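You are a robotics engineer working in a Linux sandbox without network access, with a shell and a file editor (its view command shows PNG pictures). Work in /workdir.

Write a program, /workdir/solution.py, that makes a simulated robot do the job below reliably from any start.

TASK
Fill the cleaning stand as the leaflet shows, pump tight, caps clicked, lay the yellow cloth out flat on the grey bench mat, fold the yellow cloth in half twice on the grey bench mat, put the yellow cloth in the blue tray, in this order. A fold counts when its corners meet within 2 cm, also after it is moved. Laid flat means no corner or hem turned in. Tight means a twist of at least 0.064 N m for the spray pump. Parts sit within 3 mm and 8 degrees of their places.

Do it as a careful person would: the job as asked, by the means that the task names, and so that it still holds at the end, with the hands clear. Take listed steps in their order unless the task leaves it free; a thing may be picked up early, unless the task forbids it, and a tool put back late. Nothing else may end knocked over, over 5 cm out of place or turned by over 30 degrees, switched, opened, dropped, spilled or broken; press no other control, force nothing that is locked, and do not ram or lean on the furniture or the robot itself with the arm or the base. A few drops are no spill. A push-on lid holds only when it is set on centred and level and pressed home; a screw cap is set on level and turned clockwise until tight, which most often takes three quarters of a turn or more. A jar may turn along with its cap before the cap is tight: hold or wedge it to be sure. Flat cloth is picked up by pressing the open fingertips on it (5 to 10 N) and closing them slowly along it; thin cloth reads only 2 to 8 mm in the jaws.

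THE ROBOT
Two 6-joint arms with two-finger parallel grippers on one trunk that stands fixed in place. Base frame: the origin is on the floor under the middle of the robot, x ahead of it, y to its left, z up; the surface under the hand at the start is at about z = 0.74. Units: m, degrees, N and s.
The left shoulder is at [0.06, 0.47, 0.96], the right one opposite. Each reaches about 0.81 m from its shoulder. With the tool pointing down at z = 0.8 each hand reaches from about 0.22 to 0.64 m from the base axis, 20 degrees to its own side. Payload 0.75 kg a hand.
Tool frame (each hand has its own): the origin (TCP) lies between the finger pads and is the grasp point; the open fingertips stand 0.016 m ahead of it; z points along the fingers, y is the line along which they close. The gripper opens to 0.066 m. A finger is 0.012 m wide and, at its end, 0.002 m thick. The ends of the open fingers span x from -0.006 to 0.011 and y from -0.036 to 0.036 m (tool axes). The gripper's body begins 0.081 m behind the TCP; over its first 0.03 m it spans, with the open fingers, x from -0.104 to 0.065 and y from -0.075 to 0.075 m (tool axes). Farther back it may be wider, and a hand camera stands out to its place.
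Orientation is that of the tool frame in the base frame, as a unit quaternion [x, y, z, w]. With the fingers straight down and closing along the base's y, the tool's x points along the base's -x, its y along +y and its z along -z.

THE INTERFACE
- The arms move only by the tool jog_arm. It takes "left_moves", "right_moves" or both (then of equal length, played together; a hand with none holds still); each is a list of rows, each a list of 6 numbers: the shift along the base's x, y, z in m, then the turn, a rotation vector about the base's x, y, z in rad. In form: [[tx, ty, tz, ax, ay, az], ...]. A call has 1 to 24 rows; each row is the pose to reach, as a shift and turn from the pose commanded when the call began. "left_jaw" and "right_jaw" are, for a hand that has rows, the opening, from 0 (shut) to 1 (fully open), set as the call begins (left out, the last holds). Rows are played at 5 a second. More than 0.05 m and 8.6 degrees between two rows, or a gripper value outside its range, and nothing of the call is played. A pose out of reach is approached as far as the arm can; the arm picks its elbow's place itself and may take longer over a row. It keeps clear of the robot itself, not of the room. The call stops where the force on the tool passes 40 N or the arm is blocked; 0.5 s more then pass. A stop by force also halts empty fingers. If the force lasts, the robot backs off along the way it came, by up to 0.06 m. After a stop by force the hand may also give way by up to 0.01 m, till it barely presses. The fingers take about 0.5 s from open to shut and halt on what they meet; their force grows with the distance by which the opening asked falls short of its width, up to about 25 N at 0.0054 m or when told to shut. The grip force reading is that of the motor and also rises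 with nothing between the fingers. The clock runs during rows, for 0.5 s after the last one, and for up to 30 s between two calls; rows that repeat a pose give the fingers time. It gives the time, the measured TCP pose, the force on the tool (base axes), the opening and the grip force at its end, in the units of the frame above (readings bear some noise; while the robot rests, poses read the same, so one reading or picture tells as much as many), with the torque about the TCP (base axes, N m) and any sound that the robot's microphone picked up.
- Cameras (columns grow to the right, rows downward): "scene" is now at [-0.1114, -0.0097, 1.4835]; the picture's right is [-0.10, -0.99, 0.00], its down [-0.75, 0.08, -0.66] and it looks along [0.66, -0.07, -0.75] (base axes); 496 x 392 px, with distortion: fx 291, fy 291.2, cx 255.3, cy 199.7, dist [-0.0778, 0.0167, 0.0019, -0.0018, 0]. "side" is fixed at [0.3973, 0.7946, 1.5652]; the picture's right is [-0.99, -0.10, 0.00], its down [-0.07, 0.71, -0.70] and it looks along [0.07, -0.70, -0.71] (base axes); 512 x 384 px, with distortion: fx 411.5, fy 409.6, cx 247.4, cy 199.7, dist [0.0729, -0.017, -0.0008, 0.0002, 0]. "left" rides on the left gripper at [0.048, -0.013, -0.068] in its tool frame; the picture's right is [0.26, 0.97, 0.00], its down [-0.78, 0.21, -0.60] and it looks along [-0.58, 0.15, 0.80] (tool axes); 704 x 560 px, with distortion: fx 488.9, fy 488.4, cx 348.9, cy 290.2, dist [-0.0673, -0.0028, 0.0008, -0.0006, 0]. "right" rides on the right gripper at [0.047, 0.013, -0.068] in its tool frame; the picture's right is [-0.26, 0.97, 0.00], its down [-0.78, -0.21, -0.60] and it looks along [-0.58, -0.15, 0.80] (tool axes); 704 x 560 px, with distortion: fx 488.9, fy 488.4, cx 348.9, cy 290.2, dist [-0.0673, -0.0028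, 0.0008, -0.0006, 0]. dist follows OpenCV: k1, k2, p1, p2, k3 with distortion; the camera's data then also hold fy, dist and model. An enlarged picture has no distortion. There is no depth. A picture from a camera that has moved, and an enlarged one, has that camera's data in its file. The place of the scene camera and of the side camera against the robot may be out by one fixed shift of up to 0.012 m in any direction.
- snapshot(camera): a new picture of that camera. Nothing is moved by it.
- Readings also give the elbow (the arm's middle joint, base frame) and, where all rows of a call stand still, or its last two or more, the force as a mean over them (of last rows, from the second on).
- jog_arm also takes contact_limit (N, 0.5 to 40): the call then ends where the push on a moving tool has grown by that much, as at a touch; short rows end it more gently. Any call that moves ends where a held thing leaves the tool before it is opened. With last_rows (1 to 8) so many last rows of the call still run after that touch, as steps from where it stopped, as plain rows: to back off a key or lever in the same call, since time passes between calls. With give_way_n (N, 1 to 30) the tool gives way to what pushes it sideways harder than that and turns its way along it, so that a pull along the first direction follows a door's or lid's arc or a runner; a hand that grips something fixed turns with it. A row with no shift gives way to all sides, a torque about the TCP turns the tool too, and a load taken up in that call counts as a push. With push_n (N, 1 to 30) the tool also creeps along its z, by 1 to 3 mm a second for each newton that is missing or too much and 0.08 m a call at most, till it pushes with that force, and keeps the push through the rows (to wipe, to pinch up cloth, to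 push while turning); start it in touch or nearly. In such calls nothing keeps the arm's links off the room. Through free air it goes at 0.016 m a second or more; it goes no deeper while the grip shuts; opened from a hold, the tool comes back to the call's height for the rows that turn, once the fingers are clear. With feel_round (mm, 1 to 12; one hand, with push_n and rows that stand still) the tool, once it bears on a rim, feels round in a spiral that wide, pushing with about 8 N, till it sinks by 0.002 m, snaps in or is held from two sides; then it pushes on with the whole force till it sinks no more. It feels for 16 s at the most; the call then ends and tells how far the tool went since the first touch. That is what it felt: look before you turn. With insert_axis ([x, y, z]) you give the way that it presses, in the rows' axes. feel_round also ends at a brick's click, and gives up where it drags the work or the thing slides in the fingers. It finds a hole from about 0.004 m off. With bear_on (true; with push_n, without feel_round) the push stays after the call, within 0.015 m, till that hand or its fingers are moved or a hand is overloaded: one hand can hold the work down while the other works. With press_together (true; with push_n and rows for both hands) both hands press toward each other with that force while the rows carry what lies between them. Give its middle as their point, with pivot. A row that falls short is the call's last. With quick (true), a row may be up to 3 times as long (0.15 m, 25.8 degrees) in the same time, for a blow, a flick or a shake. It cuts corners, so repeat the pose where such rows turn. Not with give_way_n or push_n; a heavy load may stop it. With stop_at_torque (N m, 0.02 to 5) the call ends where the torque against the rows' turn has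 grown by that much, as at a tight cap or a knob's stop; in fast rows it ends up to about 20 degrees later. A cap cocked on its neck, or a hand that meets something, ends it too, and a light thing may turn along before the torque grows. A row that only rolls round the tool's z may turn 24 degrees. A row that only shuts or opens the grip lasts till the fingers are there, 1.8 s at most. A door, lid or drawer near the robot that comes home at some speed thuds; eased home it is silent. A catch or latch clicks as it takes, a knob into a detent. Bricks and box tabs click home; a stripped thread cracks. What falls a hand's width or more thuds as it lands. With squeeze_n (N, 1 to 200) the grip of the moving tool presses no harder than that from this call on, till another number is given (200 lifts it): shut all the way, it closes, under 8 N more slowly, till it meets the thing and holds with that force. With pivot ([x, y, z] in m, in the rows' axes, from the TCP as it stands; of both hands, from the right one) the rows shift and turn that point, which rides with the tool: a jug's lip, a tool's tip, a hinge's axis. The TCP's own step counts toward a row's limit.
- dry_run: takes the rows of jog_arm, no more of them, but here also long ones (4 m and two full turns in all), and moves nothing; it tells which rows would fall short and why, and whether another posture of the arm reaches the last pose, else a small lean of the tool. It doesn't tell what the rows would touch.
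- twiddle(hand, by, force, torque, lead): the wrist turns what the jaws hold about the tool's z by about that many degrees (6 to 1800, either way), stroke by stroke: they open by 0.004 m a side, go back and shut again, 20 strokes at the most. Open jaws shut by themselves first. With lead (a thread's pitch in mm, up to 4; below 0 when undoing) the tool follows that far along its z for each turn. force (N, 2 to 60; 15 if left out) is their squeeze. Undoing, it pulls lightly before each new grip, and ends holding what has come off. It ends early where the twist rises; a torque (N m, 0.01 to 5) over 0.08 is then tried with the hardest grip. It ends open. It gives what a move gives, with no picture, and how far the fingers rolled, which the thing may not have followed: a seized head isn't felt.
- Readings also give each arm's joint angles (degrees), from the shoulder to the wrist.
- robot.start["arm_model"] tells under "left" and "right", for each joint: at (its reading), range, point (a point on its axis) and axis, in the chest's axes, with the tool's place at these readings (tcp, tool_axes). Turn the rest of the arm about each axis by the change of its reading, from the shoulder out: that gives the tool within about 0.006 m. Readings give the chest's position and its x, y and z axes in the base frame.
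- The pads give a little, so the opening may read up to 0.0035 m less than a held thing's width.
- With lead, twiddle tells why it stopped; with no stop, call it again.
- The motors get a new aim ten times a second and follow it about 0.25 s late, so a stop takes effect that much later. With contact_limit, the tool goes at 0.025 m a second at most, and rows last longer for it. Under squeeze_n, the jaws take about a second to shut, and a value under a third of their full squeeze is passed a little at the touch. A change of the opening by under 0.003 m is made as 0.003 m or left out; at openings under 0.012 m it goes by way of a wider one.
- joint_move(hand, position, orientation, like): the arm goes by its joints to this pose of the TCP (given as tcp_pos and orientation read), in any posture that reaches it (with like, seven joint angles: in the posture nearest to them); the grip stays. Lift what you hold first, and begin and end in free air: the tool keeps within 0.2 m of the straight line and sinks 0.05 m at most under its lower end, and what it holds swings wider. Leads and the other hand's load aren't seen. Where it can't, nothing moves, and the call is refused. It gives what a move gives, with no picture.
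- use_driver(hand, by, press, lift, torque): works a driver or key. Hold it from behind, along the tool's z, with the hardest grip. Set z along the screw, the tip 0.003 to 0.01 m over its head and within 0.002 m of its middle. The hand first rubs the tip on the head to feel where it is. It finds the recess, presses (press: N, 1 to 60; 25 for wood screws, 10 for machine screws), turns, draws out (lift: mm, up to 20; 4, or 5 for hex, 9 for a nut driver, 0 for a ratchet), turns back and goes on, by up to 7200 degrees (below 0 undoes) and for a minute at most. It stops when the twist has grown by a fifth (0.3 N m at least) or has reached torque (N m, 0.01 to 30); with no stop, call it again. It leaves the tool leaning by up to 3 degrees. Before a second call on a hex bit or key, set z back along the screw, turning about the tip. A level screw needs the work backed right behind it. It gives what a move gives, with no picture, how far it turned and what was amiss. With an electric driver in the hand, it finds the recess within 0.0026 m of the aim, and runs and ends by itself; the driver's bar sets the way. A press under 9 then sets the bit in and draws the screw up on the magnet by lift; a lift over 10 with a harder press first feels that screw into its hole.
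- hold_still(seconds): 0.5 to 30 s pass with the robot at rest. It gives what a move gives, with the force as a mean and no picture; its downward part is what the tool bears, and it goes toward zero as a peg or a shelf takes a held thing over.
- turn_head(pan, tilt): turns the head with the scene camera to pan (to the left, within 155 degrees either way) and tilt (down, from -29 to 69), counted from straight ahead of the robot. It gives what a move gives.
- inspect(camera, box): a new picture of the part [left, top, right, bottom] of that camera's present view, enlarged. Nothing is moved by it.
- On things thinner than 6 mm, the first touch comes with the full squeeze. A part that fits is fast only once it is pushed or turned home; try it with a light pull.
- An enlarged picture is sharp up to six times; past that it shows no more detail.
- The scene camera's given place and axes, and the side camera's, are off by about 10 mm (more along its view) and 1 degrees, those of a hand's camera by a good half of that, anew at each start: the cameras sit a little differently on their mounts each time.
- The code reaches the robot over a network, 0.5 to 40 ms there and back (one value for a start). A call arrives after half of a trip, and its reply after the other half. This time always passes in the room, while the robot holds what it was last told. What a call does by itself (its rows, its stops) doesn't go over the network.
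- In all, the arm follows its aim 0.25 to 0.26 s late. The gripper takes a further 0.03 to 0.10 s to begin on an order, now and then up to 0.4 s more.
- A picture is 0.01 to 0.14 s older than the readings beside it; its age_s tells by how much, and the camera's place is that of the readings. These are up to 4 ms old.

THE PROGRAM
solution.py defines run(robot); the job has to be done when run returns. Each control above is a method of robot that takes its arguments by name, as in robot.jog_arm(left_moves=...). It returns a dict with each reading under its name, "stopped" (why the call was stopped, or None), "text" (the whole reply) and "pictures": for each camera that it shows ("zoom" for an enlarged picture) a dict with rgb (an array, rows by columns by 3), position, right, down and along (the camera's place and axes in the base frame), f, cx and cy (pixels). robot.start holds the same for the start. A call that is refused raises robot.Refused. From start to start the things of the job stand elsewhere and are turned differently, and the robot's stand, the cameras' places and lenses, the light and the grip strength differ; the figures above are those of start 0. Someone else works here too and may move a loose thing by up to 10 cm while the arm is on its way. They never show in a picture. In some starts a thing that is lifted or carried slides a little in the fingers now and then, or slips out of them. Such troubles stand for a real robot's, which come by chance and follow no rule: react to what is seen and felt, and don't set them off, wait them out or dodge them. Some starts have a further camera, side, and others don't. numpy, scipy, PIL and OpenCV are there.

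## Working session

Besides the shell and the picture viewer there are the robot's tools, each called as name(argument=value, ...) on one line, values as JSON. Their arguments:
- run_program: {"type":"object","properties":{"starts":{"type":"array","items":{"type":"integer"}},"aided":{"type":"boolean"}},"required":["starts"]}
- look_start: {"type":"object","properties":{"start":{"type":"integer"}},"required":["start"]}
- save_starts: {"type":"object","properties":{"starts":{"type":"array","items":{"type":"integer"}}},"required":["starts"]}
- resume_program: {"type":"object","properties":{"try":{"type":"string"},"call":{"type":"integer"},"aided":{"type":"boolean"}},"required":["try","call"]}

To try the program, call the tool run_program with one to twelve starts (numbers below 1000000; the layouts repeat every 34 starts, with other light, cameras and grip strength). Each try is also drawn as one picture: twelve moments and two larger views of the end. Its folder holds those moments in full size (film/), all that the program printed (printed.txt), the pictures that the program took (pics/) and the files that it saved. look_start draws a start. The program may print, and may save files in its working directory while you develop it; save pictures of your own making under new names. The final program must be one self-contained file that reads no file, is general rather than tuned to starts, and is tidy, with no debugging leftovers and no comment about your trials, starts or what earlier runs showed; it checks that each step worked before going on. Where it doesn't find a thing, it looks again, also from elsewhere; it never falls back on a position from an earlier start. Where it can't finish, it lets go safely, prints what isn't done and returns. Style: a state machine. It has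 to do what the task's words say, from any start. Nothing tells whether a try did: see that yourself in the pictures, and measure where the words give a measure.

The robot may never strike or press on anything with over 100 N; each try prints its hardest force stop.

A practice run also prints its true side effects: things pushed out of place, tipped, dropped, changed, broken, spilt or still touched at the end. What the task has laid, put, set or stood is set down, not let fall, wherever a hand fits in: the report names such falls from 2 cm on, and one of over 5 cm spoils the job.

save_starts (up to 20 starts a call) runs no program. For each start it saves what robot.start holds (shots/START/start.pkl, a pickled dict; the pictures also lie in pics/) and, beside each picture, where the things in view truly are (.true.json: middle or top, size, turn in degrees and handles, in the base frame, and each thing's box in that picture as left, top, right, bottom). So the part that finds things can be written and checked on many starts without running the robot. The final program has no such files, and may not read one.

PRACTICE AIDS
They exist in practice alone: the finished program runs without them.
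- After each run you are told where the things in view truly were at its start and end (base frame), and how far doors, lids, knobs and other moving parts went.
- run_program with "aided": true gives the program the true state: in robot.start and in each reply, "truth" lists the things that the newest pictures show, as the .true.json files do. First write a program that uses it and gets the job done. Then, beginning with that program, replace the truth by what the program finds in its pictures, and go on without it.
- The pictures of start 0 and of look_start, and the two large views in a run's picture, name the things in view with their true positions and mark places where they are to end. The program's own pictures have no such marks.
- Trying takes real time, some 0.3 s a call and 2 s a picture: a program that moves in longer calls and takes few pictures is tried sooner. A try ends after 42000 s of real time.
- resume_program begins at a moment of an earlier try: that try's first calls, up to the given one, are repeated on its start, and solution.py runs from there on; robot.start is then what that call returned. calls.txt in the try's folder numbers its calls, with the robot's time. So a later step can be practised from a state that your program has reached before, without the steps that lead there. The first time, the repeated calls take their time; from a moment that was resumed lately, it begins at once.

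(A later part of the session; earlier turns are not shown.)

```bash
cd /workdir; cat > dev/t_cl.py <<'EOF'
import sys,re,glob,numpy as np
run=sys.argv[1]; only=sys.argv[2:] 
for d in sorted(glob.glob(f'/workdir/runs/{run}_start*')):
    if only and d.split('start')[1] not in only: continue
    print('==',d.split('/')[-1])
    L=open(d+'/notes.txt').read().replace('\n ',' ').split('\n')
    on=False
    for l in L:
        if 'STATE judge_cloth' in l: on=True
        if on and re.search(r'STATE (spread|fold|stow|recover)|Trouble|TRUE judge|SHAPE|no plan|job is|Not done',l): print(re.sub(r'\s+',' ',l)[:210])
EOF
python3 dev/t_cl.py 015 34 37 39 48 56 65
```

```text
== 015_start34
[239 284s] TRUE judge open 0.35 top 0.796 [ 427 45 743 494 -33 743 574 -146 743 344 -47 743] d01 12 23 30 02 13 [103 138 250 124 241 151]
[239 284s] SHAPE [153.38 127.59 235.44 192.34] [250.89 239.12] fill 1.110 area 0.362 [np.float64(0.0), np.float64(0.4), np.float64(0.0), np.float64(0.0), np.float64(0.9), np.float64(0.7)]
[239 284s] STATE spread dust blower
[251 299s] Trouble in spread: the move was stopped: stopped in row 4 (right hand): the held thing left the tool; the commanded pose is now the measured one.
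[251 299s] STATE recover dust blower
[264 319s] TRUE judge open 0.38 top 0.795 [ 426 45 743 494 -33 743 576 -152 743 322 -62 743] d01 12 23 30 02 13 [103 145 269 149 248 174]
[264 319s] SHAPE [198.55 221.89 68.25 277.04] [278.7 268.19] fill 1.154 area 0.401 [np.float64(0.0), np.float64(0.3), np.float64(1.0), np.float64(0.7)]
[264 319s] STATE spread dust blower
[293 368s] TRUE judge open 1.0 top 0.747 [ 618 87 743 598 -209 743 307 -189 743 323 104 743] d01 12 23 30 02 13 [297 292 293 295 416 417]
[293 368s] SHAPE [292.83 292.26 294.23 296.32] [416.65 414.64] fill 1.029 area 0.988 [np.float64(0.7), np.float64(0.8), np.float64(0.8), np.float64(0.8)]
[293 368s] STATE fold dust blower
[318 413s] TRUE judge open 0.52 top 0.755 [ 322 -189 744 616 -180 743 616 -176 749 323 -188 750] d01 12 23 30 02 13 [294 7 293 6 294 293]
[318 413s] SHAPE [143.54 299.53 143.41 302.21] [332.85 333.8 ] fill 1.043 area 0.500 [np.float64(0.3), np.float64(0.9), np.float64(0.6), np.float64(0.1)]
[318 413s] STATE fold dust blower
[345 443s] TRUE judge open 0.26 top 0.776 [ 539 -194 768 551 -193 743 552 -190 749 558 -190 758] d01 12 23 30 02 13 [28 7 11 22 23 17]
[345 443s] SHAPE [146.64 157.9 137.56 154.5 ] [212.74 209.46] fill 1.073 area 0.264 [np.float64(0.6), np.float64(0.9), np.float64(0.5), np.float64(1.0)]
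[345 443s] STATE stow dust blower
[369 474s] TRUE judge open 0.27 top 0.775 [ 550 -416 771 557 -408 747 563 -409 754 565 -412 764] d01 12 23 30 02 13 [26 9 11 17 23 19]
[369 474s] SHAPE [147.77 152.04 150.4 153.86] [217.94 209.14] fill 1.105 area 0.280 [np.float64(0.5), np.float64(0.5), np.float64(0.3), np.float64(1.0)]
[369 474s] The job is done.
== 015_start37
[268 334s] TRUE judge open 0.32 top 0.793 [ 489 -31 743 553 -105 743 608 -157 767 397 -114 743] d01 12 23 30 02 13 [ 98 79 217 124 175 156]
[268 334s] SHAPE [152.13 147.57 216.71 162.36] [244.11 232.68] fill 1.055 area 0.327 [np.float64(1.0), np.float64(0.0), np.float64(0.0), np.float64(0.1), np.float64(0.0), np.float64(0.0), np.float64(0.9), np.fl
[268 334s] STATE spread dust blower
[302 387s] TRUE judge open 0.91 top 0.775 [ 586 27 743 527 -264 743 277 -240 743 293 52 745] d01 12 23 30 02 13 [297 251 292 294 408 393]
[302 387s] SHAPE [287.4 250.56 293. 291.87] [389.12 404.07] fill 1.012 area 0.882 [np.float64(0.8), np.float64(0.9), np.float64(1.0), np.float64(0.7)]
[302 387s] STATE spread dust blower
[332 428s] TRUE judge open 1.0 top 0.748 [ 563 70 743 580 -226 743 283 -238 743 270 57 743] d01 12 23 30 02 13 [296 297 295 293 416 420]
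[332 428s] SHAPE [290.8 296.03 293.6 290.96] [415.91 412.35] fill 1.023 area 0.975 [np.float64(0.9), np.float64(0.9), np.float64(0.9), np.float64(0.7)]
[332 428s] STATE fold dust blower
[357 474s] TRUE judge open 0.52 top 0.754 [ 270 -183 743 565 -177 744 559 -180 748 265 -180 748] d01 12 23 30 02 13 [295 8 294 8 289 300]
[357 474s] SHAPE [142.57 292.1 145.71 302.34] [328.31 332.25] fill 1.022 area 0.486 [np.float64(0.8), np.float64(0.9), np.float64(0.9), np.float64(0.8)]
[357 474s] STATE fold dust blower
[385 514s] TRUE judge open 0.28 top 0.774 [ 508 -184 764 538 -184 744 531 -187 749 537 -182 759] d01 12 23 30 02 13 [36 9 13 29 28 15]
[385 514s] SHAPE [146.11 159.69 143.79 145.23] [207.92 212.54] fill 1.048 area 0.257 [np.float64(0.8), np.float64(0.8), np.float64(0.7), np.float64(1.0)]
[385 514s] STATE stow dust blower
[408 545s] TRUE judge open 0.27 top 0.775 [ 498 -455 769 525 -445 747 527 -451 752 526 -449 765] d01 12 23 30 02 13 [36 8 13 29 34 18]
[408 545s] SHAPE [147.15 161.79 146.28 148.38] [216.41 210.31] fill 1.070 area 0.270 [np.float64(0.9), np.float64(0.2), np.float64(0.2), np.float64(0.0), np.float64(1.0)]
[408 545s] The job is done.
== 015_start39
[237 294s] TRUE judge open 0.31 top 0.798 [ 506 3 743 564 -82 743 663 -160 743 508 -87 760] d01 12 23 30 02 13 [103 126 172 92 226 59]
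[237 294s] SHAPE [155.26 143.73 192.25 148.8 ] [223.26 229.42] fill 1.109 area 0.310 [np.float64(0.0), np.float64(0.0), np.float64(0.1), np.float64(0.1), np.float64(1.0), np.float64(0.0), np.float64(0.0), np.fl
[237 294s] STATE spread dust blower
[255 321s] TRUE judge open 0.37 top 0.793 [531 23 743 434 -85 743 272 27 771 307 80 742] d01 12 23 30 02 13 [145 199 70 231 261 208]
[255 321s] SHAPE [100.02 192.65 170.49 309.98] [265.17 289.26] fill 1.138 area 0.383 [np.float64(0.0), np.float64(0.6), np.float64(0.4), np.float64(0.6), np.float64(0.1), np.float64(0.8)]
[255 321s] STATE spread dust blower
[289 369s] TRUE judge open 0.79 top 0.772 [ 556 -98 747 276 -189 743 222 97 733 392 130 743] d01 12 23 30 02 13 [294 291 173 281 387 339]
[289 369s] SHAPE [290.57 297.03 279.59 179.37] [391.68 338.93] fill 1.069 area 0.778 [np.float64(0.6), np.float64(0.0), np.float64(0.6), np.float64(0.7), np.float64(0.9)]
[289 369s] STATE spread dust blower
[324 425s] TRUE judge open 0.95 top 0.765 [ 282 -182 743 278 104 746 546 120 743 575 -173 743] d01 12 23 30 02 13 [286 268 294 293 401 406]
[324 425s] SHAPE [286.03 295.36 294.3 267.79] [406.76 401.37] fill 1.031 area 0.935 [np.float64(1.0), np.float64(0.9), np.float64(0.7), np.float64(0.7)]
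[324 425s] STATE spread dust blower
[354 472s] TRUE judge open 1.0 top 0.747 [ 267 -184 744 264 109 743 557 106 743 565 -185 743] d01 12 23 30 02 13 [293 293 291 298 410 421]
[354 472s] SHAPE [291.95 298.41 290.81 295.73] [421.87 410.28] fill 1.026 area 0.986 [np.float64(1.0), np.float64(1.0), np.float64(0.9), np.float64(0.7)]
[354 472s] STATE fold dust blower
[379 518s] TRUE judge open 0.52 top 0.754 [ 563 -195 750 268 -171 749 267 -169 743 560 -200 743] d01 12 23 30 02 13 [296 6 295 9 297 293]
[379 518s] SHAPE [143.8 305.39 142.54 300.08] [336.48 333.26] fill 1.050 area 0.506 [np.float64(0.3), np.float64(0.6), np.float64(0.5), np.float64(0.5)]
[379 518s] STATE fold dust blower
[408 555s] TRUE judge open 0.26 top 0.774 [ 533 -198 750 536 -194 766 516 -194 760 534 -200 743] d01 12 23 30 02 13 [17 21 25 7 20 24]
[408 555s] SHAPE [146.12 162.9 141.7 154.65] [214.51 213.96] fill 1.032 area 0.262 [np.float64(1.0), np.float64(0.7), np.float64(0.7), np.float64(1.0)]
[408 555s] STATE stow dust blower
[433 588s] TRUE judge open 0.27 top 0.773 [ 533 -404 757 535 -395 772 517 -402 771 529 -401 751] d01 12 23 30 02 13 [18 19 23 8 21 23]
[433 588s] SHAPE [149.19 165.54 152.68 142.52] [224.15 206.18] fill 1.079 area 0.277 [np.float64(0.3), np.float64(0.2), np.float64(0.1), np.float64(1.0)]
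[433 588s] The job is done.
== 015_start48
[264 332s] TRUE judge open 0.34 top 0.796 [ 512 -31 743 583 -104 743 676 -196 743 519 -124 754] d01 12 23 30 02 13 [102 131 173 94 233 68]
[264 332s] SHAPE [162.88 135.65 211.72 147.61] [233.94 232.97] fill 1.181 area 0.343 [np.float64(0.0), np.float64(0.1), np.float64(0.0), np.float64(0.2), np.float64(0.9)]
[264 332s] STATE spread dust blower
[298 382s] TRUE judge open 0.38 top 0.788 [ 479 -162 747 493 -105 760 319 59 788 405 -156 762] d01 12 23 30 02 13 [ 60 241 233 76 276 102]
[298 382s] SHAPE [ 84.86 261.13 70.4 291.51] [283.98 288.97] fill 1.583 area 0.369 [np.float64(0.4), np.float64(0.4), np.float64(0.0), np.float64(1.0)]
[298 382s] STATE spread dust blower
[329 435s] TRUE judge open 0.37 top 0.791 [ 282 -18 743 333 -141 744 464 -48 743 539 -109 765] d01 12 23 30 02 13 [133 161 99 274 184 210]
[329 435s] SHAPE [200.57 226.12 50.86 274.11] [314.17 218.19] fill 1.267 area 0.383 [np.float64(0.5), np.float64(0.5), np.float64(0.9), np.float64(0.5), np.float64(0.7)]
[329 435s] STATE spread dust blower
[362 480s] TRUE judge open 0.57 top 0.788 [ 255 40 743 480 -8 743 378 -274 755 293 -229 786] d01 12 23 30 02 13 [230 285 101 275 337 293]
[362 480s] SHAPE [231.23 165.8 288.55 228.69] [345.2 297.62] fill 0.997 area 0.547 [np.float64(0.7), np.float64(0.2), np.float64(1.0), np.float64(0.9), np.float64(1.0)]
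[362 480s] STATE spread dust blower
[391 528s] TRUE judge open 1.0 top 0.751 [ 279 49 750 247 -236 750 537 -270 743 572 25 749] d01 12 23 30 02 13 [287 292 297 294 410 417]
[391 528s] SHAPE [286.23 291.63 296.41 296.42] [408.43 419.24] fill 1.021 area 0.971 [np.float64(0.8), np.float64(0.7), np.float64(0.8), np.float64(0.6)]
[391 528s] STATE fold dust blower
[418 576s] TRUE judge open 0.52 top 0.758 [ 265 -184 756 553 -173 751 560 -173 743 269 -193 743] d01 12 23 30 02 13 [288 11 292 16 295 285]
[418 576s] SHAPE [144.79 290.45 145.87 301.96] [327.95 331.82] fill 1.034 area 0.494 [np.float64(0.6), np.float64(0.9), np.float64(0.8), np.float64(0.9)]
[418 576s] STATE fold dust blower
[448 615s] TRUE judge open 0.26 top 0.774 [ 541 -152 755 520 -170 751 529 -171 743 518 -162 769] d01 12 23 30 02 13 [28 12 30 29 25 20]
[448 615s] SHAPE [143.47 142.25 140.62 154.25] [196.92 213.19] fill 1.075 area 0.251 [np.float64(1.0), np.float64(0.4), np.float64(0.7), np.float64(0.2), np.float64(0.2)]
[448 615s] STATE stow dust blower
[471 645s] TRUE judge open 0.26 top 0.78 [ 533 -429 757 517 -449 756 521 -448 747 511 -448 771] d01 12 23 30 02 13 [26 10 26 32 25 16]
[471 645s] SHAPE [155.14 138.67 157.24 130.55] [208.77 203.5 ] fill 1.123 area 0.262 [np.float64(0.3), np.float64(0.9), np.float64(0.1), np.float64(0.7), np.float64(0.0)]
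[471 645s] The job is done.
== 015_start56
[313 386s] TRUE judge open 0.24 top 0.802 [ 405 -138 743 470 -212 743 561 -274 743 322 -213 746] d01 12 23 30 02 13 [ 98 110 247 112 207 148]
[313 386s] SHAPE [147.13 192.21 82.06 223.2 ] [217.53 248.27] fill 0.941 area 0.237 [np.float64(0.0), np.float64(0.4), np.float64(0.0), np.float64(0.3), np.float64(0.9), np.float64(0.0), np.float64(1.0)]
[313 386s] STATE spread dust blower
[345 442s] TRUE judge open 0.43 top 0.781 [ 529 -300 748 476 -233 781 296 -12 774 496 -141 744] d01 12 23 30 02 13 [ 92 285 240 162 371 101]
[345 442s] SHAPE [355.01 42.35 301.11 111.9 ] [372.63 294.63] fill 1.728 area 0.409 [np.float64(0.6), np.float64(0.8), np.float64(0.0), np.float64(1.0)]
[345 442s] STATE spread dust blower
[372 483s] TRUE judge open 0.83 top 0.768 [ 541 -338 743 505 -48 751 266 -42 743 253 -306 756] d01 12 23 30 02 13 [292 239 265 290 404 361]
[372 483s] SHAPE [266.45 285.6 287.74 245.12] [403. 362.07] fill 0.981 area 0.794 [np.float64(0.9), np.float64(0.9), np.float64(0.5), np.float64(0.8)]
[372 483s] STATE spread dust blower
[404 532s] TRUE judge open 0.99 top 0.753 [ 584 -70 743 292 -34 748 257 -323 743 542 -362 753] d01 12 23 30 02 13 [294 291 288 295 413 412]
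[404 532s] SHAPE [288.09 293.25 295.89 292.54] [416.46 410.63] fill 1.016 area 0.966 [np.float64(0.8), np.float64(0.7), np.float64(1.0), np.float64(1.0)]
[404 532s] STATE fold dust blower
[434 583s] TRUE judge open 0.52 top 0.761 [ 267 -239 749 278 -238 761 563 -230 749 561 -238 743] d01 12 23 30 02 13 [ 16 285 10 294 296 284]
[434 583s] SHAPE [140.1 297.62 135.97 303.74] [327.58 334.05] fill 1.079 area 0.497 [np.float64(0.0), np.float64(0.5), np.float64(0.7), np.float64(0.0)]
[434 583s] STATE fold dust blower
[463 620s] TRUE judge open 0.28 top 0.779 [ 499 -235 761 512 -233 755 538 -235 748 533 -243 743] d01 12 23 30 02 13 [14 27 11 39 41 26]
[463 620s] SHAPE [146.33 162.78 136.22 154.2 ] [206.75 217.55] fill 1.064 area 0.264 [np.float64(0.2), np.float64(0.8), np.float64(0.7), np.float64(0.1)]
[463 620s] STATE stow dust blower
[486 652s] TRUE judge open 0.29 top 0.779 [ 499 -544 769 510 -538 763 536 -537 752 533 -545 747] d01 12 23 30 02 13 [14 28 10 41 41 29]
[486 652s] SHAPE [152.76 157.4 133.68 154.54] [207.51 215.49] fill 1.162 area 0.288 [np.float64(0.0), np.float64(0.4), np.float64(0.0), np.float64(0.0), np.float64(0.0)]
[486 652s] The job is done.
== 015_start65
[217 287s] TRUE judge open 0.32 top 0.793 [ 436 -3 743 500 -77 743 570 -137 767 344 -84 743] d01 12 23 30 02 13 [ 98 95 233 123 191 156]
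[217 287s] SHAPE [175.38 132.22 221.86 161.12] [254.54 235.26] fill 1.002 area 0.317 [np.float64(1.0), np.float64(0.0), np.float64(0.1), np.float64(0.1), np.float64(0.0), np.float64(0.0), np.float64(0.8)]
[217 287s] STATE spread dust blower
[247 334s] TRUE judge open 0.99 top 0.749 [ 564 47 743 548 -249 743 258 -226 749 278 62 743] d01 12 23 30 02 13 [296 291 289 286 410 412]
[247 334s] SHAPE [287.45 289.56 292.61 285.86] [409.51 407.51] fill 1.024 area 0.949 [np.float64(0.7), np.float64(1.0), np.float64(0.8), np.float64(0.6)]
[247 334s] STATE fold dust blower
[274 384s] TRUE judge open 0.52 top 0.757 [ 262 -179 746 552 -224 744 540 -225 752 253 -166 749] d01 12 23 30 02 13 [293 14 293 16 282 305]
[274 384s] SHAPE [145.79 291.4 141.45 304.65] [326.82 334.63] fill 1.037 area 0.493 [np.float64(0.8), np.float64(0.7), np.float64(0.3), np.float64(0.3)]
[274 384s] STATE fold dust blower
[301 414s] TRUE judge open 0.28 top 0.778 [ 489 -224 764 523 -221 744 510 -221 750 519 -221 755] d01 12 23 30 02 13 [40 14 10 31 25 12]
[301 414s] SHAPE [146.71 153.41 128.83 153.09] [201.32 210.34] fill 1.105 area 0.258 [np.float64(0.6), np.float64(0.9), np.float64(0.6), np.float64(0.7)]
[301 414s] STATE stow dust blower
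[325 445s] TRUE judge open 0.27 top 0.776 [ 487 -462 767 515 -447 748 512 -451 756 518 -450 762] d01 12 23 30 02 13 [37 9 9 34 29 15]
[325 445s] SHAPE [150.51 159.81 146.19 142.35] [214.61 208.43] fill 1.131 area 0.281 [np.float64(0.6), np.float64(0.2), np.float64(0.2), np.float64(0.0), np.float64(0.5)]
[325 445s] Not done: mount the spray pump, tighten the spray pump, mount the blue cap, click the blue cap.
```

```bash
cd /workdir; cat > dev/t_f2.py <<'EOF'
import sys,re,glob,numpy as np
run=sys.argv[1]; which=sys.argv[2]; only=sys.argv[3:] 
for d in sorted(glob.glob(f'/workdir/runs/{run}_start*')):
    if only and d.split('start')[1] not in only: continue
    print('==',d.split('/')[-1])
    L=open(d+'/notes.txt').read().replace('\n ',' ').split('\n')
    on=False
    for l in L:
        if 'FOLD '+which in l: on=True
        if on and not re.search('swept|press|SHAPE',l): print(re.sub(r'\s+',' ',re.sub(r'np.float64\(([-\d.]+?\.\d)\d*\)',r'\1',l)).replace('array','')[:200])
        if on and 'STATE judge' in l: on=False
EOF
python3 dev/t_f2.py 015 2 34 37 56 65
```

```text
== 015_start34
[318 413s] FOLD 2 [[ 0.53 -0.03 0.75] [ 0.53 -0.18 0.75]] {'left': (-91.7, 26.5), 'right': (-82.0, 31.2)}
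[321 418s] corner left [1.72 3.64 0. ]
[321 418s] corner right [ 3.92 -1.57 0. ]
[328 427s] pinched [('left', ([ 0.24, -0.42, 0.89]), 0.0109), ('right', ([2.13, 0.9 , 0.62]), 0.0077)]
[330 428s] TRUE taken open 0.46 top 0.808 [ 335 -185 779 593 -186 743 594 -182 749 332 -182 808] d01 12 23 30 02 13 [261 7 269 29 261 269]
[330 428s] flaps {'left': (34.5, 15.9, 10.6), 'right': (34.0, -16.0, 6.4)}
[332 429s] ends ['scene'] [None, ([ 20.58, -10.61])]
[332 429s] TRUE ends [None, [10, 4, -1]] [ 304 -185 829 539 -194 743 540 -190 749 303 -181 858]
[334 429s] ends ('left', 'right') [None, ([ 20.58, -10.61])]
[334 429s] TRUE ends [None, [11, 4, -1]] [ 304 -186 829 538 -194 743 539 -190 749 303 -181 858]
[336 432s] ends ['scene'] [None, ([-1.52, -0.96])]
[336 432s] TRUE ends [None, [9, 3, -1]] [ 385 -192 851 538 -194 743 539 -190 749 381 -188 880]
[338 432s] ends ('left', 'right') [None, ([-1.52, -0.96])]
[338 432s] TRUE ends [None, [9, 3, -1]] [ 385 -192 851 538 -194 743 539 -190 749 382 -188 880]
[340 435s] TRUE folded open 0.26 top 0.79 [ 508 -189 761 548 -192 744 549 -188 750 506 -186 790] d01 12 23 30 02 13 [44 7 59 29 42 63]
[342 438s] STATE judge_cloth dust blower
== 015_start37
[357 474s] FOLD 2 [[ 0.5 -0.03 0.75] [ 0.5 -0.18 0.75]] {'left': (-108.4, 31.2), 'right': (-69.6, 21.9)}
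[360 478s] corner left [2.65 7.01 0. ]
[360 478s] corner right [-0.94 0.76 0. ]
[368 491s] pinched [('left', ([-0.08, -2.32, -2.05]), 0.0061), ('right', ([ 0.14, 0.36, -1.11]), 0.0061)]
[370 493s] TRUE taken open 0.49 top 0.809 [ 280 -174 785 549 -180 744 541 -183 749 277 -176 809] d01 12 23 30 02 13 [272 10 271 24 264 280]
[370 493s] flaps {'left': (33.7, 22.7, 3.4), 'right': (34.2, -21.9, 4.8999999999999995)}
[372 494s] ends ['scene'] [None, ([30.63, -3.85])]
[372 494s] TRUE ends [None, [-3, 1, -1]] [ 291 -175 836 536 -180 744 529 -184 749 288 -177 859]
[374 494s] ends ('left', 'right') [None, ([30.63, -3.85])]
[374 494s] TRUE ends [None, [-3, 1, -1]] [ 291 -175 836 536 -180 744 529 -184 749 288 -178 860]
[376 497s] ends ['scene'] [None, None]
[376 497s] TRUE ends [None, None] [ 374 -166 858 536 -180 744 529 -184 749 371 -169 882]
[378 497s] ends ('left', 'right') [None, ([-2.41, 1.79])]
[378 497s] TRUE ends [None, [-5, 3, -1]] [ 374 -166 858 536 -180 744 529 -184 749 371 -168 881]
[380 501s] TRUE folded open 0.27 top 0.792 [ 496 -169 768 540 -182 745 533 -185 749 493 -171 792] d01 12 23 30 02 13 [51 9 60 24 45 67]
[382 509s] STATE judge_cloth dust blower
== 015_start56
[434 583s] FOLD 2 [[ 0.51 -0.09 0.75] [ 0.51 -0.23 0.75]] {'left': (-92.6, 26.5), 'right': (-83.0, 31.2)}
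[437 588s] corner left [-1.46 -1.36 0. ]
[437 588s] corner right [-1. -0.08 0. ]
[444 601s] pinched [('left', ([ 0.88, -0.44, 0.28]), 0.0094), ('right', ([0.79, 1.48, 1.32]), 0.0066)]
[448 604s] TRUE taken open 0.46 top 0.808 [ 275 -234 794 274 -231 808 538 -230 748 534 -239 743] d01 12 23 30 02 13 [ 14 271 11 264 267 268]
[448 604s] flaps {'left': (35.2, 14.7, 9.4), 'right': (33.7, -15.9, 4.5)}
[450 605s] ends ['scene'] [None, None]
[450 605s] TRUE ends [None, None] [ 292 -232 833 291 -229 847 532 -231 748 527 -240 743]
[452 605s] ends ('left', 'right') [None, None]
[452 605s] TRUE ends [None, None] [ 292 -232 833 291 -229 848 532 -231 748 527 -240 743]
[454 607s] ends ['scene'] [None, None]
[454 607s] TRUE ends [None, None] [ 351 -222 857 349 -219 872 530 -232 748 525 -240 743]
[456 607s] ends ('left', 'right') [None, None]
[456 607s] TRUE ends [None, None] [ 351 -222 857 350 -218 872 530 -232 748 525 -240 743]
[458 611s] TRUE folded open 0.28 top 0.783 [ 475 -224 768 474 -221 782 536 -230 748 530 -239 743] d01 12 23 30 02 13 [14 71 12 62 64 71]
[460 615s] STATE judge_cloth dust blower
== 015_start65
[274 384s] FOLD 2 [[ 0.52 -0.08 0.75] [ 0.49 -0.21 0.75]] {'left': (-102.7, 26.5), 'right': (-78.0, 31.2)}
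[277 389s] corner left [1.97 5.31 0. ]
[277 389s] corner right [-7.25 12.06 0. ]
[284 397s] pinched [('left', ([ 0.33, 0.01, -0.61]), 0.0042), ('right', ([2.38, 3.18, 0.48]), 0.0042)]
[286 398s] TRUE taken open 0.48 top 0.804 [ 263 -174 782 535 -217 744 522 -218 752 267 -164 804] d01 12 23 30 02 13 [278 15 266 24 264 280]
[286 398s] flaps {'left': (32.7, 16.1, 4.0), 'right': (34.8, -23.4, 4.1000000000000005)}
[288 400s] ends ['scene'] [None, ([34.7 , 0.31])]
[288 400s] TRUE ends [None, [-4, 0, 4]] [ 285 -189 833 526 -214 744 513 -215 752 286 -177 855]
[290 400s] ends ('left', 'right') [None, ([34.7 , 0.31])]
[290 400s] TRUE ends [None, [-4, 0, 4]] [ 285 -189 833 526 -214 744 513 -215 752 286 -177 855]
[292 402s] ends ['scene'] [None, None]
[292 402s] TRUE ends [None, None] [ 371 -176 855 521 -216 744 507 -217 752 375 -167 875]
[294 402s] ends ('left', 'right') [None, ([-10.15, -5.66])]
[294 402s] TRUE ends [None, [5, -3, -4]] [ 371 -176 855 521 -216 744 507 -217 752 375 -167 875]
[296 406s] TRUE folded open 0.27 top 0.788 [ 485 -210 770 524 -219 745 511 -219 754 485 -202 787] d01 12 23 30 02 13 [47 16 45 19 32 60]
[298 410s] STATE judge_cloth dust blower
```

```bash
cd /workdir; ls runs/015_start34/img | tail -22 | tr '\n' ' '; python3 dev/mont.py out/m.png 3 1650 runs/015_start34/img/0321.png runs/015_start34/img/0330.png runs/015_start34/img/0332.png runs/015_start34/img/0336.png runs/015_start34/img/0340.png runs/015_start34/img/0345.png
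```

```text
0313.png 0317.png 0318.png 0320.png 0321.png 0330.png 0332.png 0333.png 0334.png 0336.png 0337.png 0338.png 0340.png 0344.png 0345.png 0346.png 0348.png 0358.png 0360.png 0364.png 0368.png 0369.png 
```

View /workdir/out/m.png

```text
read_image /workdir/out/m.png failed: ret.returncode=1, ret.stderr=b'convert: the picture is 4950x2624 pixels; each side may be at most 4096\n'
```

```bash
cd /workdir; python3 dev/mont.py out/m.png 3 560 runs/015_start34/img/0321.png runs/015_start34/img/0330.png runs/015_start34/img/0332.png runs/015_start34/img/0336.png runs/015_start34/img/0340.png runs/015_start34/img/0345.png
```

```text
(no output)
```

View /workdir/out/m.png

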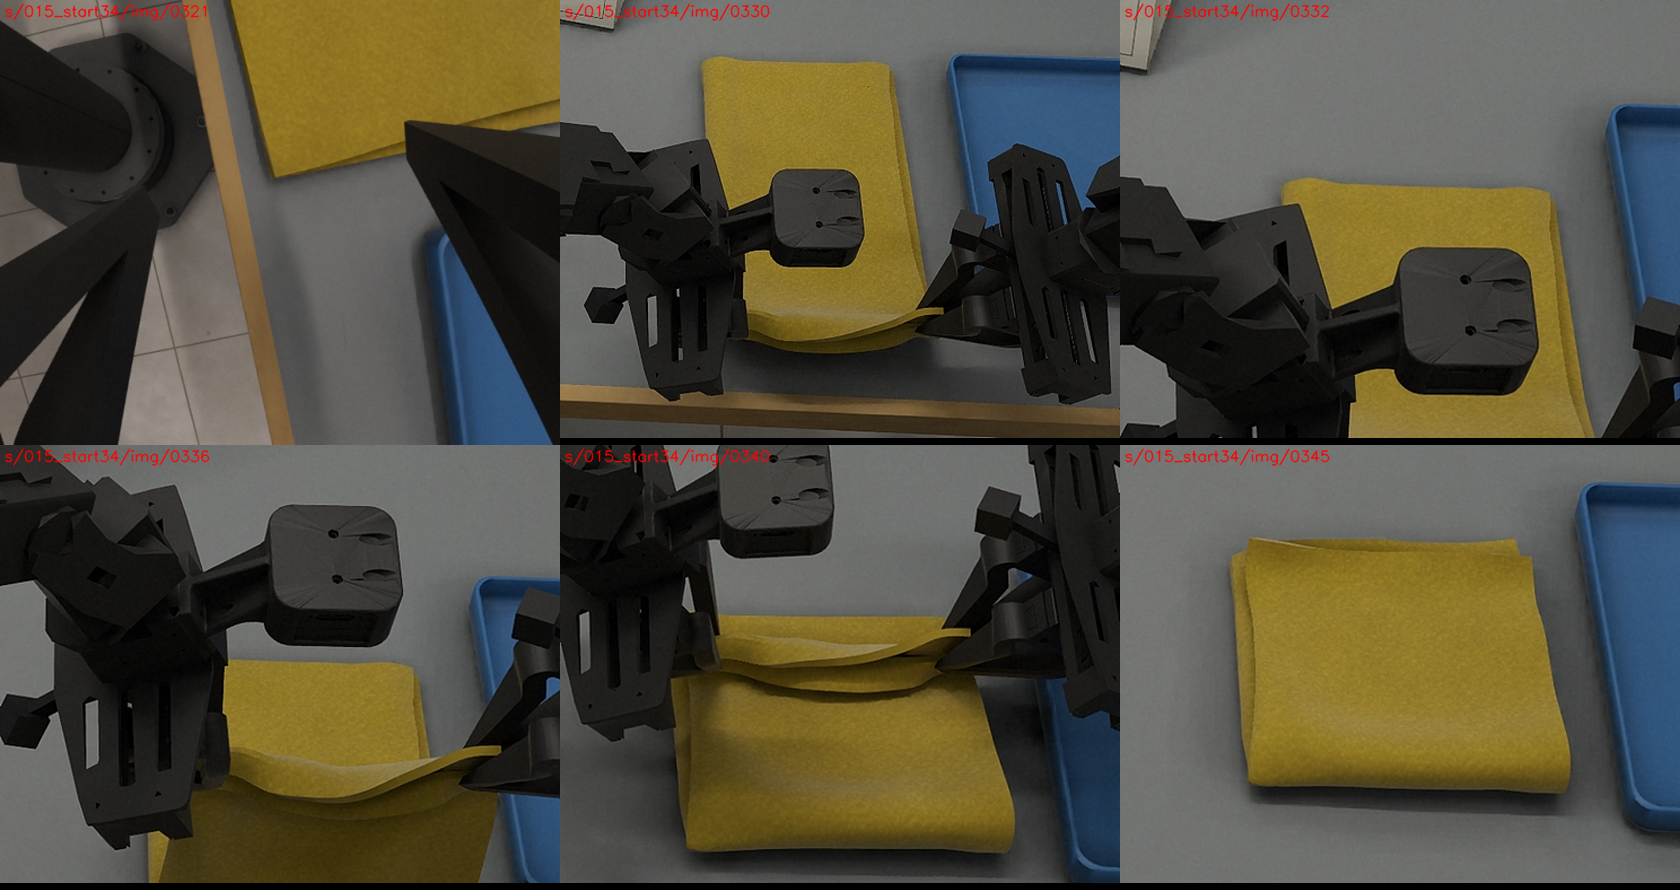

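```bash
cd /workdir; python3 dev/t_f2.py 015 1 37 48 56 65 | grep -v "STATE\|FOLD" | cut -c1-170
```

```text
== 015_start37
[335 433s] corner left [-0.06 1.42 0. ]
[335 433s] corner right [ 0.61 -1.02 0. ]
[342 447s] pinched [('left', ([ 2.38, 1.93, -0.87]), 0.0061), ('right', ([ 1.4 , 0.02, -0.75]), 0.0049)]
[344 448s] TRUE taken open 0.94 top 0.792 [ 542 70 743 557 -225 743 295 -235 779 281 55 779] d01 12 23 30 02 13 [295 265 290 264 394 395]
[344 448s] flaps {'left': (34.3, 15.8, 4.2), 'right': (34.5, -15.6, 4.2)}
[348 460s] ends ['scene'] [([ 1.08, -41.93]), ([ -5.88, -39. ])]
[348 460s] TRUE ends [[-2, 2, -3], [-4, 3, 0]] [ 271 -179 747 566 -177 744 562 21 860 279 24 855]
[350 462s] ends ['scene'] [([ 1.31, -1.15]), ([-1.47, -1.44])]
[350 462s] TRUE ends [[-1, 1, -3], [-5, 2, 0]] [ 271 -179 747 566 -177 744 561 -24 861 272 -21 854]
[352 466s] TRUE folded open 0.51 top 0.775 [ 272 -182 747 566 -177 744 563 -147 760 277 -146 753] d01 12 23 30 02 13 [294 34 286 37 293 291]
== 015_start48
[394 532s] corner left [-3.51 -3.85 0. ]
[394 532s] corner right [-0.94 -0.88 0. ]
[400 540s] < jog_arm stopped in row 1 (left hand): the held thing left the tool; the commanded pose is now the measured one | stopped in row 1 (left hand): the held thing
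[401 545s] pinched [('left', ([ 2.86, -2.68, 3.81]), 0.0045), ('right', ([ 2.46, -1.52, 1.68]), 0.0048)]
[405 548s] TRUE taken open 0.9 top 0.812 [ 290 47 810 257 -226 812 515 -259 743 535 34 750] d01 12 23 30 02 13 [275 269 294 253 386 386]
[405 548s] flaps {'left': (35.9, 17.9, 4.2), 'right': (33.6, -9.3, 2.7)}
[409 561s] ends ['scene'] [([ -4.6, -43.5]), ([ -9.27, -42.68])]
[409 561s] TRUE ends [[-1, -3, 1], [-1, -4, 1]] [ 278 26 877 547 18 870 560 -174 743 264 -176 743]
[411 562s] ends ['scene'] [([ 0.11, -0.11]), ([-1.32, -1.3 ])]
[411 562s] TRUE ends [[0, -3, 1], [-3, -5, 1]] [ 275 -16 879 549 -26 872 560 -174 743 264 -176 743]
[413 566s] TRUE folded open 0.51 top 0.781 [ 273 -136 781 556 -147 777 560 -174 743 268 -189 743] d01 12 23 30 02 13 [283 44 292 65 292 293]
== 015_start56
[407 537s] corner left [-2.23 -0.2 0. ]
[407 537s] corner right [-2.57 0.35 0. ]
[413 545s] < jog_arm stopped in row 1 (right hand): the held thing left the tool; the commanded pose is now the measured one | stopped in row 1 (right hand): the held thi
[414 550s] pinched [('left', ([3.42, 0.74, 0.58]), 0.0045), ('right', ([1.53, 0.71, 1.7 ]), 0.0038)]
[418 553s] TRUE taken open 0.91 top 0.817 [ 554 -62 743 302 -53 817 268 -322 792 523 -352 753] d01 12 23 30 02 13 [263 272 260 292 390 377]
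[418 553s] flaps {'left': (35.6, 15.1, 4.2), 'right': (35.0, -16.0, 3.8)}
[422 566s] ends ['scene'] [([ 3.51, -37.82]), ([ -4.68, -37.92])]
[422 566s] TRUE ends [[9, 1, -5], [6, 4, 1]] [ 267 -234 749 292 -34 881 560 -40 857 561 -237 743]
[424 567s] ends ['scene'] [([ 1.01, -0.27]), None]
[424 567s] TRUE ends [[10, 0, -5], None] [ 267 -233 749 287 -73 883 564 -83 856 561 -237 743]
[426 567s] ends ('left', 'right') [([ 1.01, -0.27]), ([-0.19, 0.34])]
[426 567s] TRUE ends [[10, 0, -5], [6, 4, 1]] [ 267 -233 749 287 -73 883 564 -83 856 561 -237 743]
[428 571s] TRUE folded open 0.53 top 0.782 [ 268 -233 749 282 -185 782 561 -206 753 561 -238 744] d01 12 23 30 02 13 [ 60 281 33 293 294 287]
== 015_start65
[250 340s] corner left [0.88 2.85 0. ]
[250 340s] corner right [-0.73 -2.55 0. ]
[256 351s] < jog_arm stopped in row 1 (right hand): the held thing left the tool; the commanded pose is now the measured one | stopped in row 1 (right hand): the held thi
[257 357s] pinched [('left', ([ 2.15, -0.4 , 1.01]), 0.0039), ('right', ([2. , 1.27, 0.69]), 0.0039)]
[261 359s] TRUE taken open 0.9 top 0.809 [ 544 38 743 510 -254 743 269 -225 808 289 61 790] d01 12 23 30 02 13 [294 251 287 260 386 388]
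[261 359s] flaps {'left': (34.3, 15.8, 3.9), 'right': (36.4, -16.0, 3.7)}
[265 371s] ends ['scene'] [([ -3.42, -38.19]), ([ -5.51, -22.14])]
[265 371s] TRUE ends [[0, -1, -3], [-1, -1, 0]] [ 265 -171 747 557 -217 744 576 -41 871 311 21 854]
[267 373s] ends ['scene'] [([ 0.75, -1.7 ]), ([-0.39, -0.01])]
[267 373s] TRUE ends [[0, -2, -3], [-1, -1, 0]] [ 265 -171 747 557 -217 744 571 -67 872 292 -18 854]
[269 376s] TRUE folded open 0.51 top 0.776 [ 266 -175 748 556 -219 744 556 -185 773 274 -143 755] d01 12 23 30 02 13 [293 45 286 34 291 292]
```

```bash
cd /workdir; python3 dev/t_cl.py 015 59 | grep -v SHAPE | cut -c1-150 | head -70
```

```text
== 015_start59
[565 672s] TRUE judge open 0.25 top 0.799 [ 390 -146 743 443 -230 743 531 -309 747 296 -206 746] d01 12 23 30 02 13 [ 99 118 257 112 216 149]
[565 672s] STATE spread dust blower
[599 725s] TRUE judge open 0.47 top 0.787 [ 518 -361 744 479 -267 787 275 -66 769 525 -180 743] d01 12 23 30 02 13 [110 287 276 181 383 108]
[599 725s] STATE spread dust blower
[626 771s] TRUE judge open 0.99 top 0.753 [ 510 -411 743 558 -117 746 262 -87 743 224 -369 753] d01 12 23 30 02 13 [298 298 285 289 408 418]
[626 771s] STATE fold dust blower
[626 771s] no plan there is no room to fold the cloth
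[626 771s] STATE spread dust blower
[656 825s] TRUE judge open 1.0 top 0.748 [ 559 -390 748 263 -388 746 265 -94 747 561 -94 743] d01 12 23 30 02 13 [296 294 296 296 417 419]
[656 825s] STATE fold dust blower
[684 867s] TRUE judge open 0.52 top 0.761 [ 561 -287 743 557 -286 749 274 -226 756 271 -228 743] d01 12 23 30 02 13 [ 7 289 13 296 294 292]
[684 867s] STATE fold dust blower
[684 867s] no plan the left hand cannot hold the cloth where it has to
[684 867s] STATE spread dust blower
[703 897s] TRUE judge open 0.38 top 0.783 [ 406 -370 743 405 -367 749 293 -101 768 301 -117 771] d01 12 23 30 02 13 [ 7 289 18 275 293 272]
[703 897s] STATE spread dust blower
[737 951s] TRUE judge open 0.28 top 0.792 [ 326 -225 788 305 -193 771 434 -235 743 463 -272 747] d01 12 23 30 02 13 [ 42 139 47 151 117 178]
[737 951s] STATE spread dust blower
[754 982s] TRUE judge open 0.28 top 0.823 [ 236 -198 743 238 -160 743 423 -240 768 298 -100 762] d01 12 23 30 02 13 [ 38 203 188 118 193 87]
[754 982s] STATE spread dust blower
[757 987s] Trouble in spread: the cloth is not where it was.
[757 987s] STATE recover dust blower
[765 1002s] TRUE judge open 0.28 top 0.823 [ 236 -198 743 238 -160 743 423 -240 768 298 -100 762] d01 12 23 30 02 13 [ 38 203 188 118 193 87]
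[765 1002s] STATE spread dust blower
[768 1007s] Trouble in spread: the cloth is not where it was.
[768 1007s] STATE recover dust blower
[776 1022s] TRUE judge open 0.28 top 0.823 [ 236 -198 743 238 -160 743 424 -241 768 298 -100 762] d01 12 23 30 02 13 [ 38 204 189 118 194 87]
[776 1022s] STATE spread dust blower
[793 1051s] TRUE judge open 0.3 top 0.808 [ 331 -101 772 218 -179 740 447 -237 743 348 -92 743] d01 12 23 30 02 13 [141 236 176 35 181 156]
[793 1051s] STATE spread dust blower
[808 1076s] Trouble in spread: there is no room to lay the cloth out.
[808 1076s] STATE recover dust blower
[821 1099s] TRUE judge open 0.23 top 0.805 [ 440 -153 743 494 -250 744 431 -339 746 453 -162 778] d01 12 23 30 02 13 [111 109 181 38 186 103]
[821 1099s] STATE spread dust blower
[851 1147s] TRUE judge open 0.71 top 0.768 [ 344 -48 743 517 -288 743 263 -382 743 380 -239 748] d01 12 23 30 02 13 [296 271 185 194 344 146]
[851 1147s] STATE spread dust blower
[881 1194s] TRUE judge open 1.0 top 0.754 [ 265 -99 750 270 -392 754 562 -389 747 561 -94 743] d01 12 23 30 02 13 [293 292 295 296 415 417]
[881 1194s] STATE spread dust blower
[912 1241s] TRUE judge open 1.0 top 0.749 [ 271 -93 745 269 -387 749 564 -393 746 568 -97 743] d01 12 23 30 02 13 [294 295 296 297 419 417]
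[912 1241s] STATE fold dust blower
[932 1280s] Trouble in fold: the left hand cannot hold the cloth where it has to.
[932 1280s] STATE recover dust blower
[945 1300s] TRUE judge open 0.72 top 0.757 [ 285 -138 753 572 -204 754 544 -319 743 258 -252 752] d01 12 23 30 02 13 [294 119 294 117 316 318]
[945 1300s] STATE spread dust blower
[960 1326s] Trouble in spread: there is no room to lay the cloth out.
[960 1326s] STATE recover dust blower
[973 1348s] TRUE judge open 0.26 top 0.788 [ 396 -224 788 480 -231 752 481 -347 743 399 -341 743] d01 12 23 30 02 13 [ 92 116 82 125 156 137]
[973 1348s] STATE spread dust blower
[1005 1393s] TRUE judge open 0.56 top 0.791 [ 245 -189 758 529 -221 763 314 -402 743 312 -301 743] d01 12 23 30 02 13 [286 282 101 131 224 232]
[1005 1393s] STATE spread dust blower
[1039 1441s] TRUE judge open 0.46 top 0.787 [ 558 -319 744 413 -347 743 261 -99 747 341 -200 743] d01 12 23 30 02 13 [148 291 129 247 370 164]
[1039 1441s] STATE spread dust blower
[1056 1471s] TRUE judge open 0.28 top 0.793 [ 283 -102 773 329 -305 743 260 -85 747 349 -191 743] d01 12 23 30 02 13 [210 231 138 115 39 116]
[1056 1471s] STATE spread dust blower
[1086 1514s] TRUE judge open 0.36 top 0.787 [ 278 -124 761 275 -378 754 269 -105 743 343 -300 742] d01 12 23 30 02 13 [254 273 209 189 28 104]
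[1086 1514s] STATE spread dust blower
[1102 1535s] Trouble in spread: there is no room to lay the cloth out.
[1102 1535s] STATE recover dust blower
[1115 1558s] TRUE judge open 0.2 top 0.808 [ 469 -164 758 401 -315 743 481 -150 747 428 -352 742] d01 12 23 30 02 13 [166 183 209 193 21 46]
[1115 1558s] STATE spread dust blower
[1133 1584s] TRUE judge open 0.24 top 0.792 [ 296 -120 760 397 -280 743 292 -101 753 426 -291 743] d01 12 23 30 02 13 [190 208 233 215 21 31]
[1133 1584s] STATE spread dust blower
[1161 1630s] TRUE judge open 0.35 top 0.796 [ 406 -316 743 453 -288 743 298 -96 754 274 -365 743] d01 12 23 30 02 13 [ 55 247 270 141 245 195]
[1161 1630s] STATE spread dust blower
[1192 1676s] TRUE judge open 0.81 top 0.771 [ 553 -343 743 262 -386 746 222 -115 724 453 -69 743] d01 12 23 30 02 13 [294 275 236 292 402 370]
[1192 1676s] STATE spread dust blower
[1222 1722s] TRUE judge open 1.0 top 0.754 [ 254 -395 751 542 -402 744 555 -106 743 258 -101 749] d01 12 23 30 02 13 [288 296 297 294 417 414]
[1222 1722s] STATE spread dust blower
[1252 1766s] TRUE judge open 0.85 top 0.777 [ 230 -190 651 427 -284 743 508 -16 743 235 65 776] d01 12 23 30 02 13 [237 280 287 284 341 400]
```

```bash
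cd /workdir; python3 dev/mont.py out/m.png 3 600 runs/015_start34/img/0337.png runs/015_start34/img/0338.png runs/015_start56/img/0425.png runs/015_start56/img/0426.png runs/015_start37/img/0352.png runs/015_start65/img/0269.png
```

```text
(no output)
```

View /workdir/out/m.png

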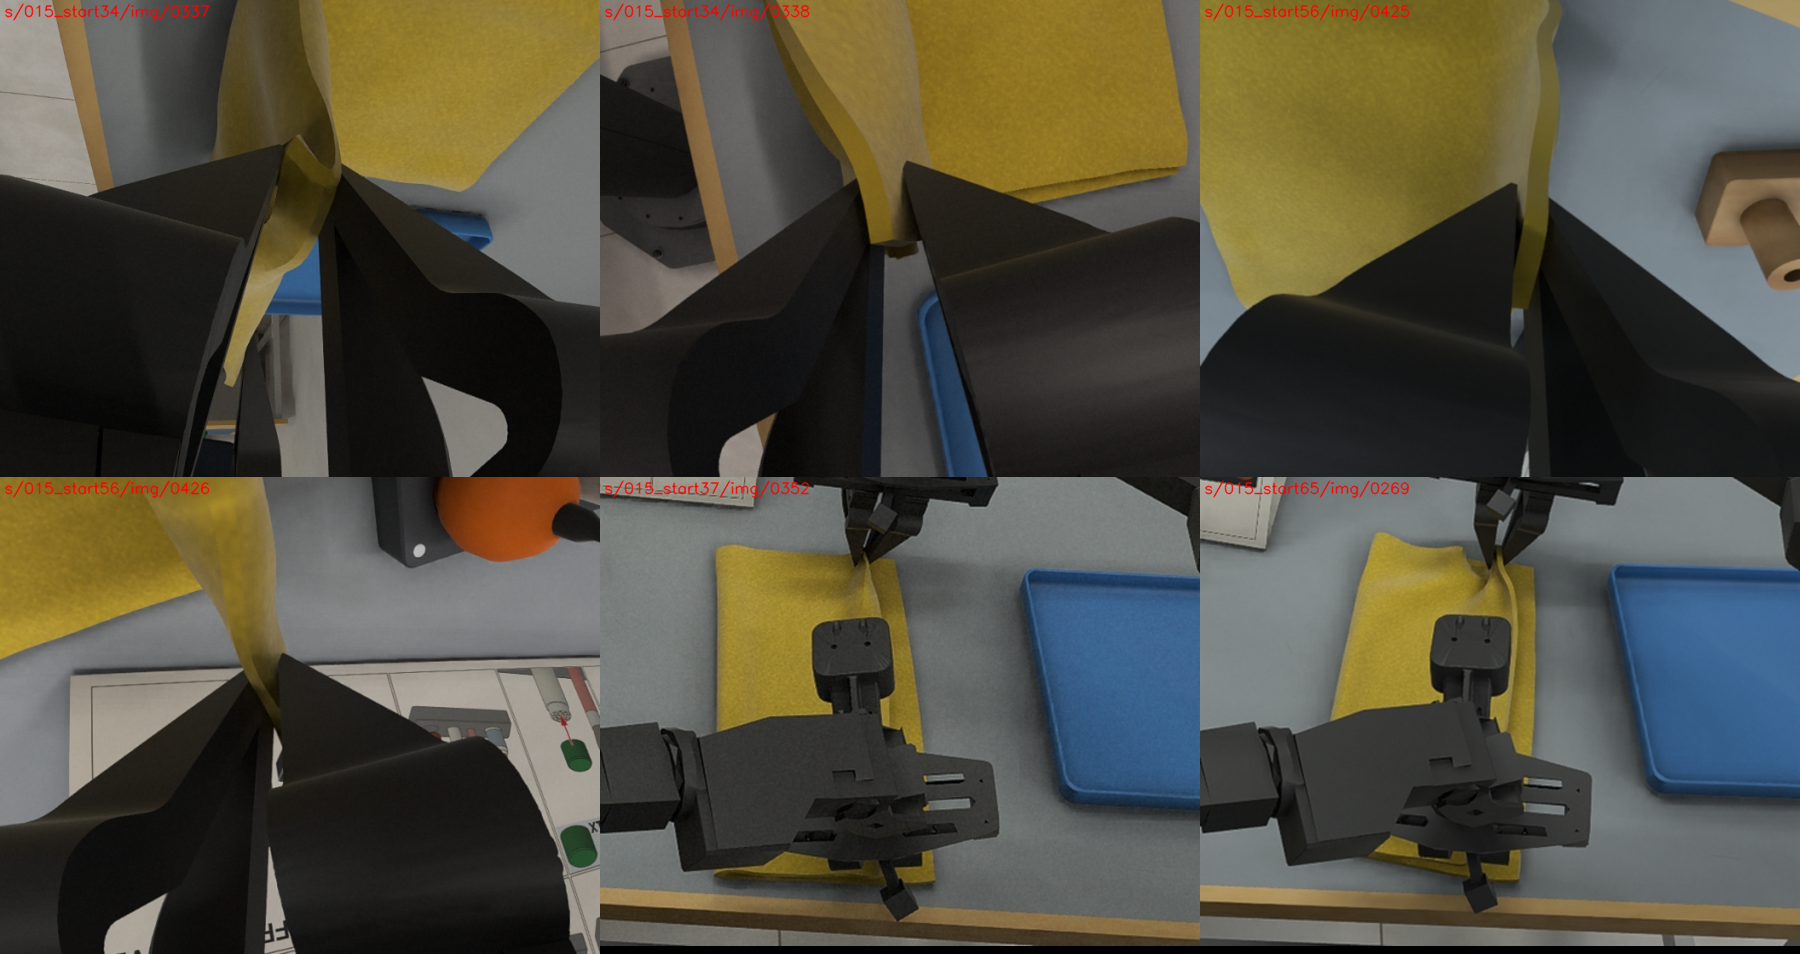

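```bash
cd /workdir; python3 - <<'EOF'
import cv2,numpy as np
ims=[]
for f in ['015_start37/img/0344','015_start37/img/0348','015_start37/img/0350','015_start37/img/0352','015_start65/img/0261','015_start65/img/0267']:
    a=cv2.imread(f'runs/{f}.png'); print(a.shape)
    ims.append(cv2.resize(a,(640,506),interpolation=cv2.INTER_AREA))
cv2.imwrite('out/m.png',np.vstack([np.hstack(ims[:3]),np.hstack(ims[3:])]))
EOF
```

```text
(388, 496, 3)
(388, 496, 3)
(388, 496, 3)
(388, 496, 3)
(388, 496, 3)
(388, 496, 3)
```

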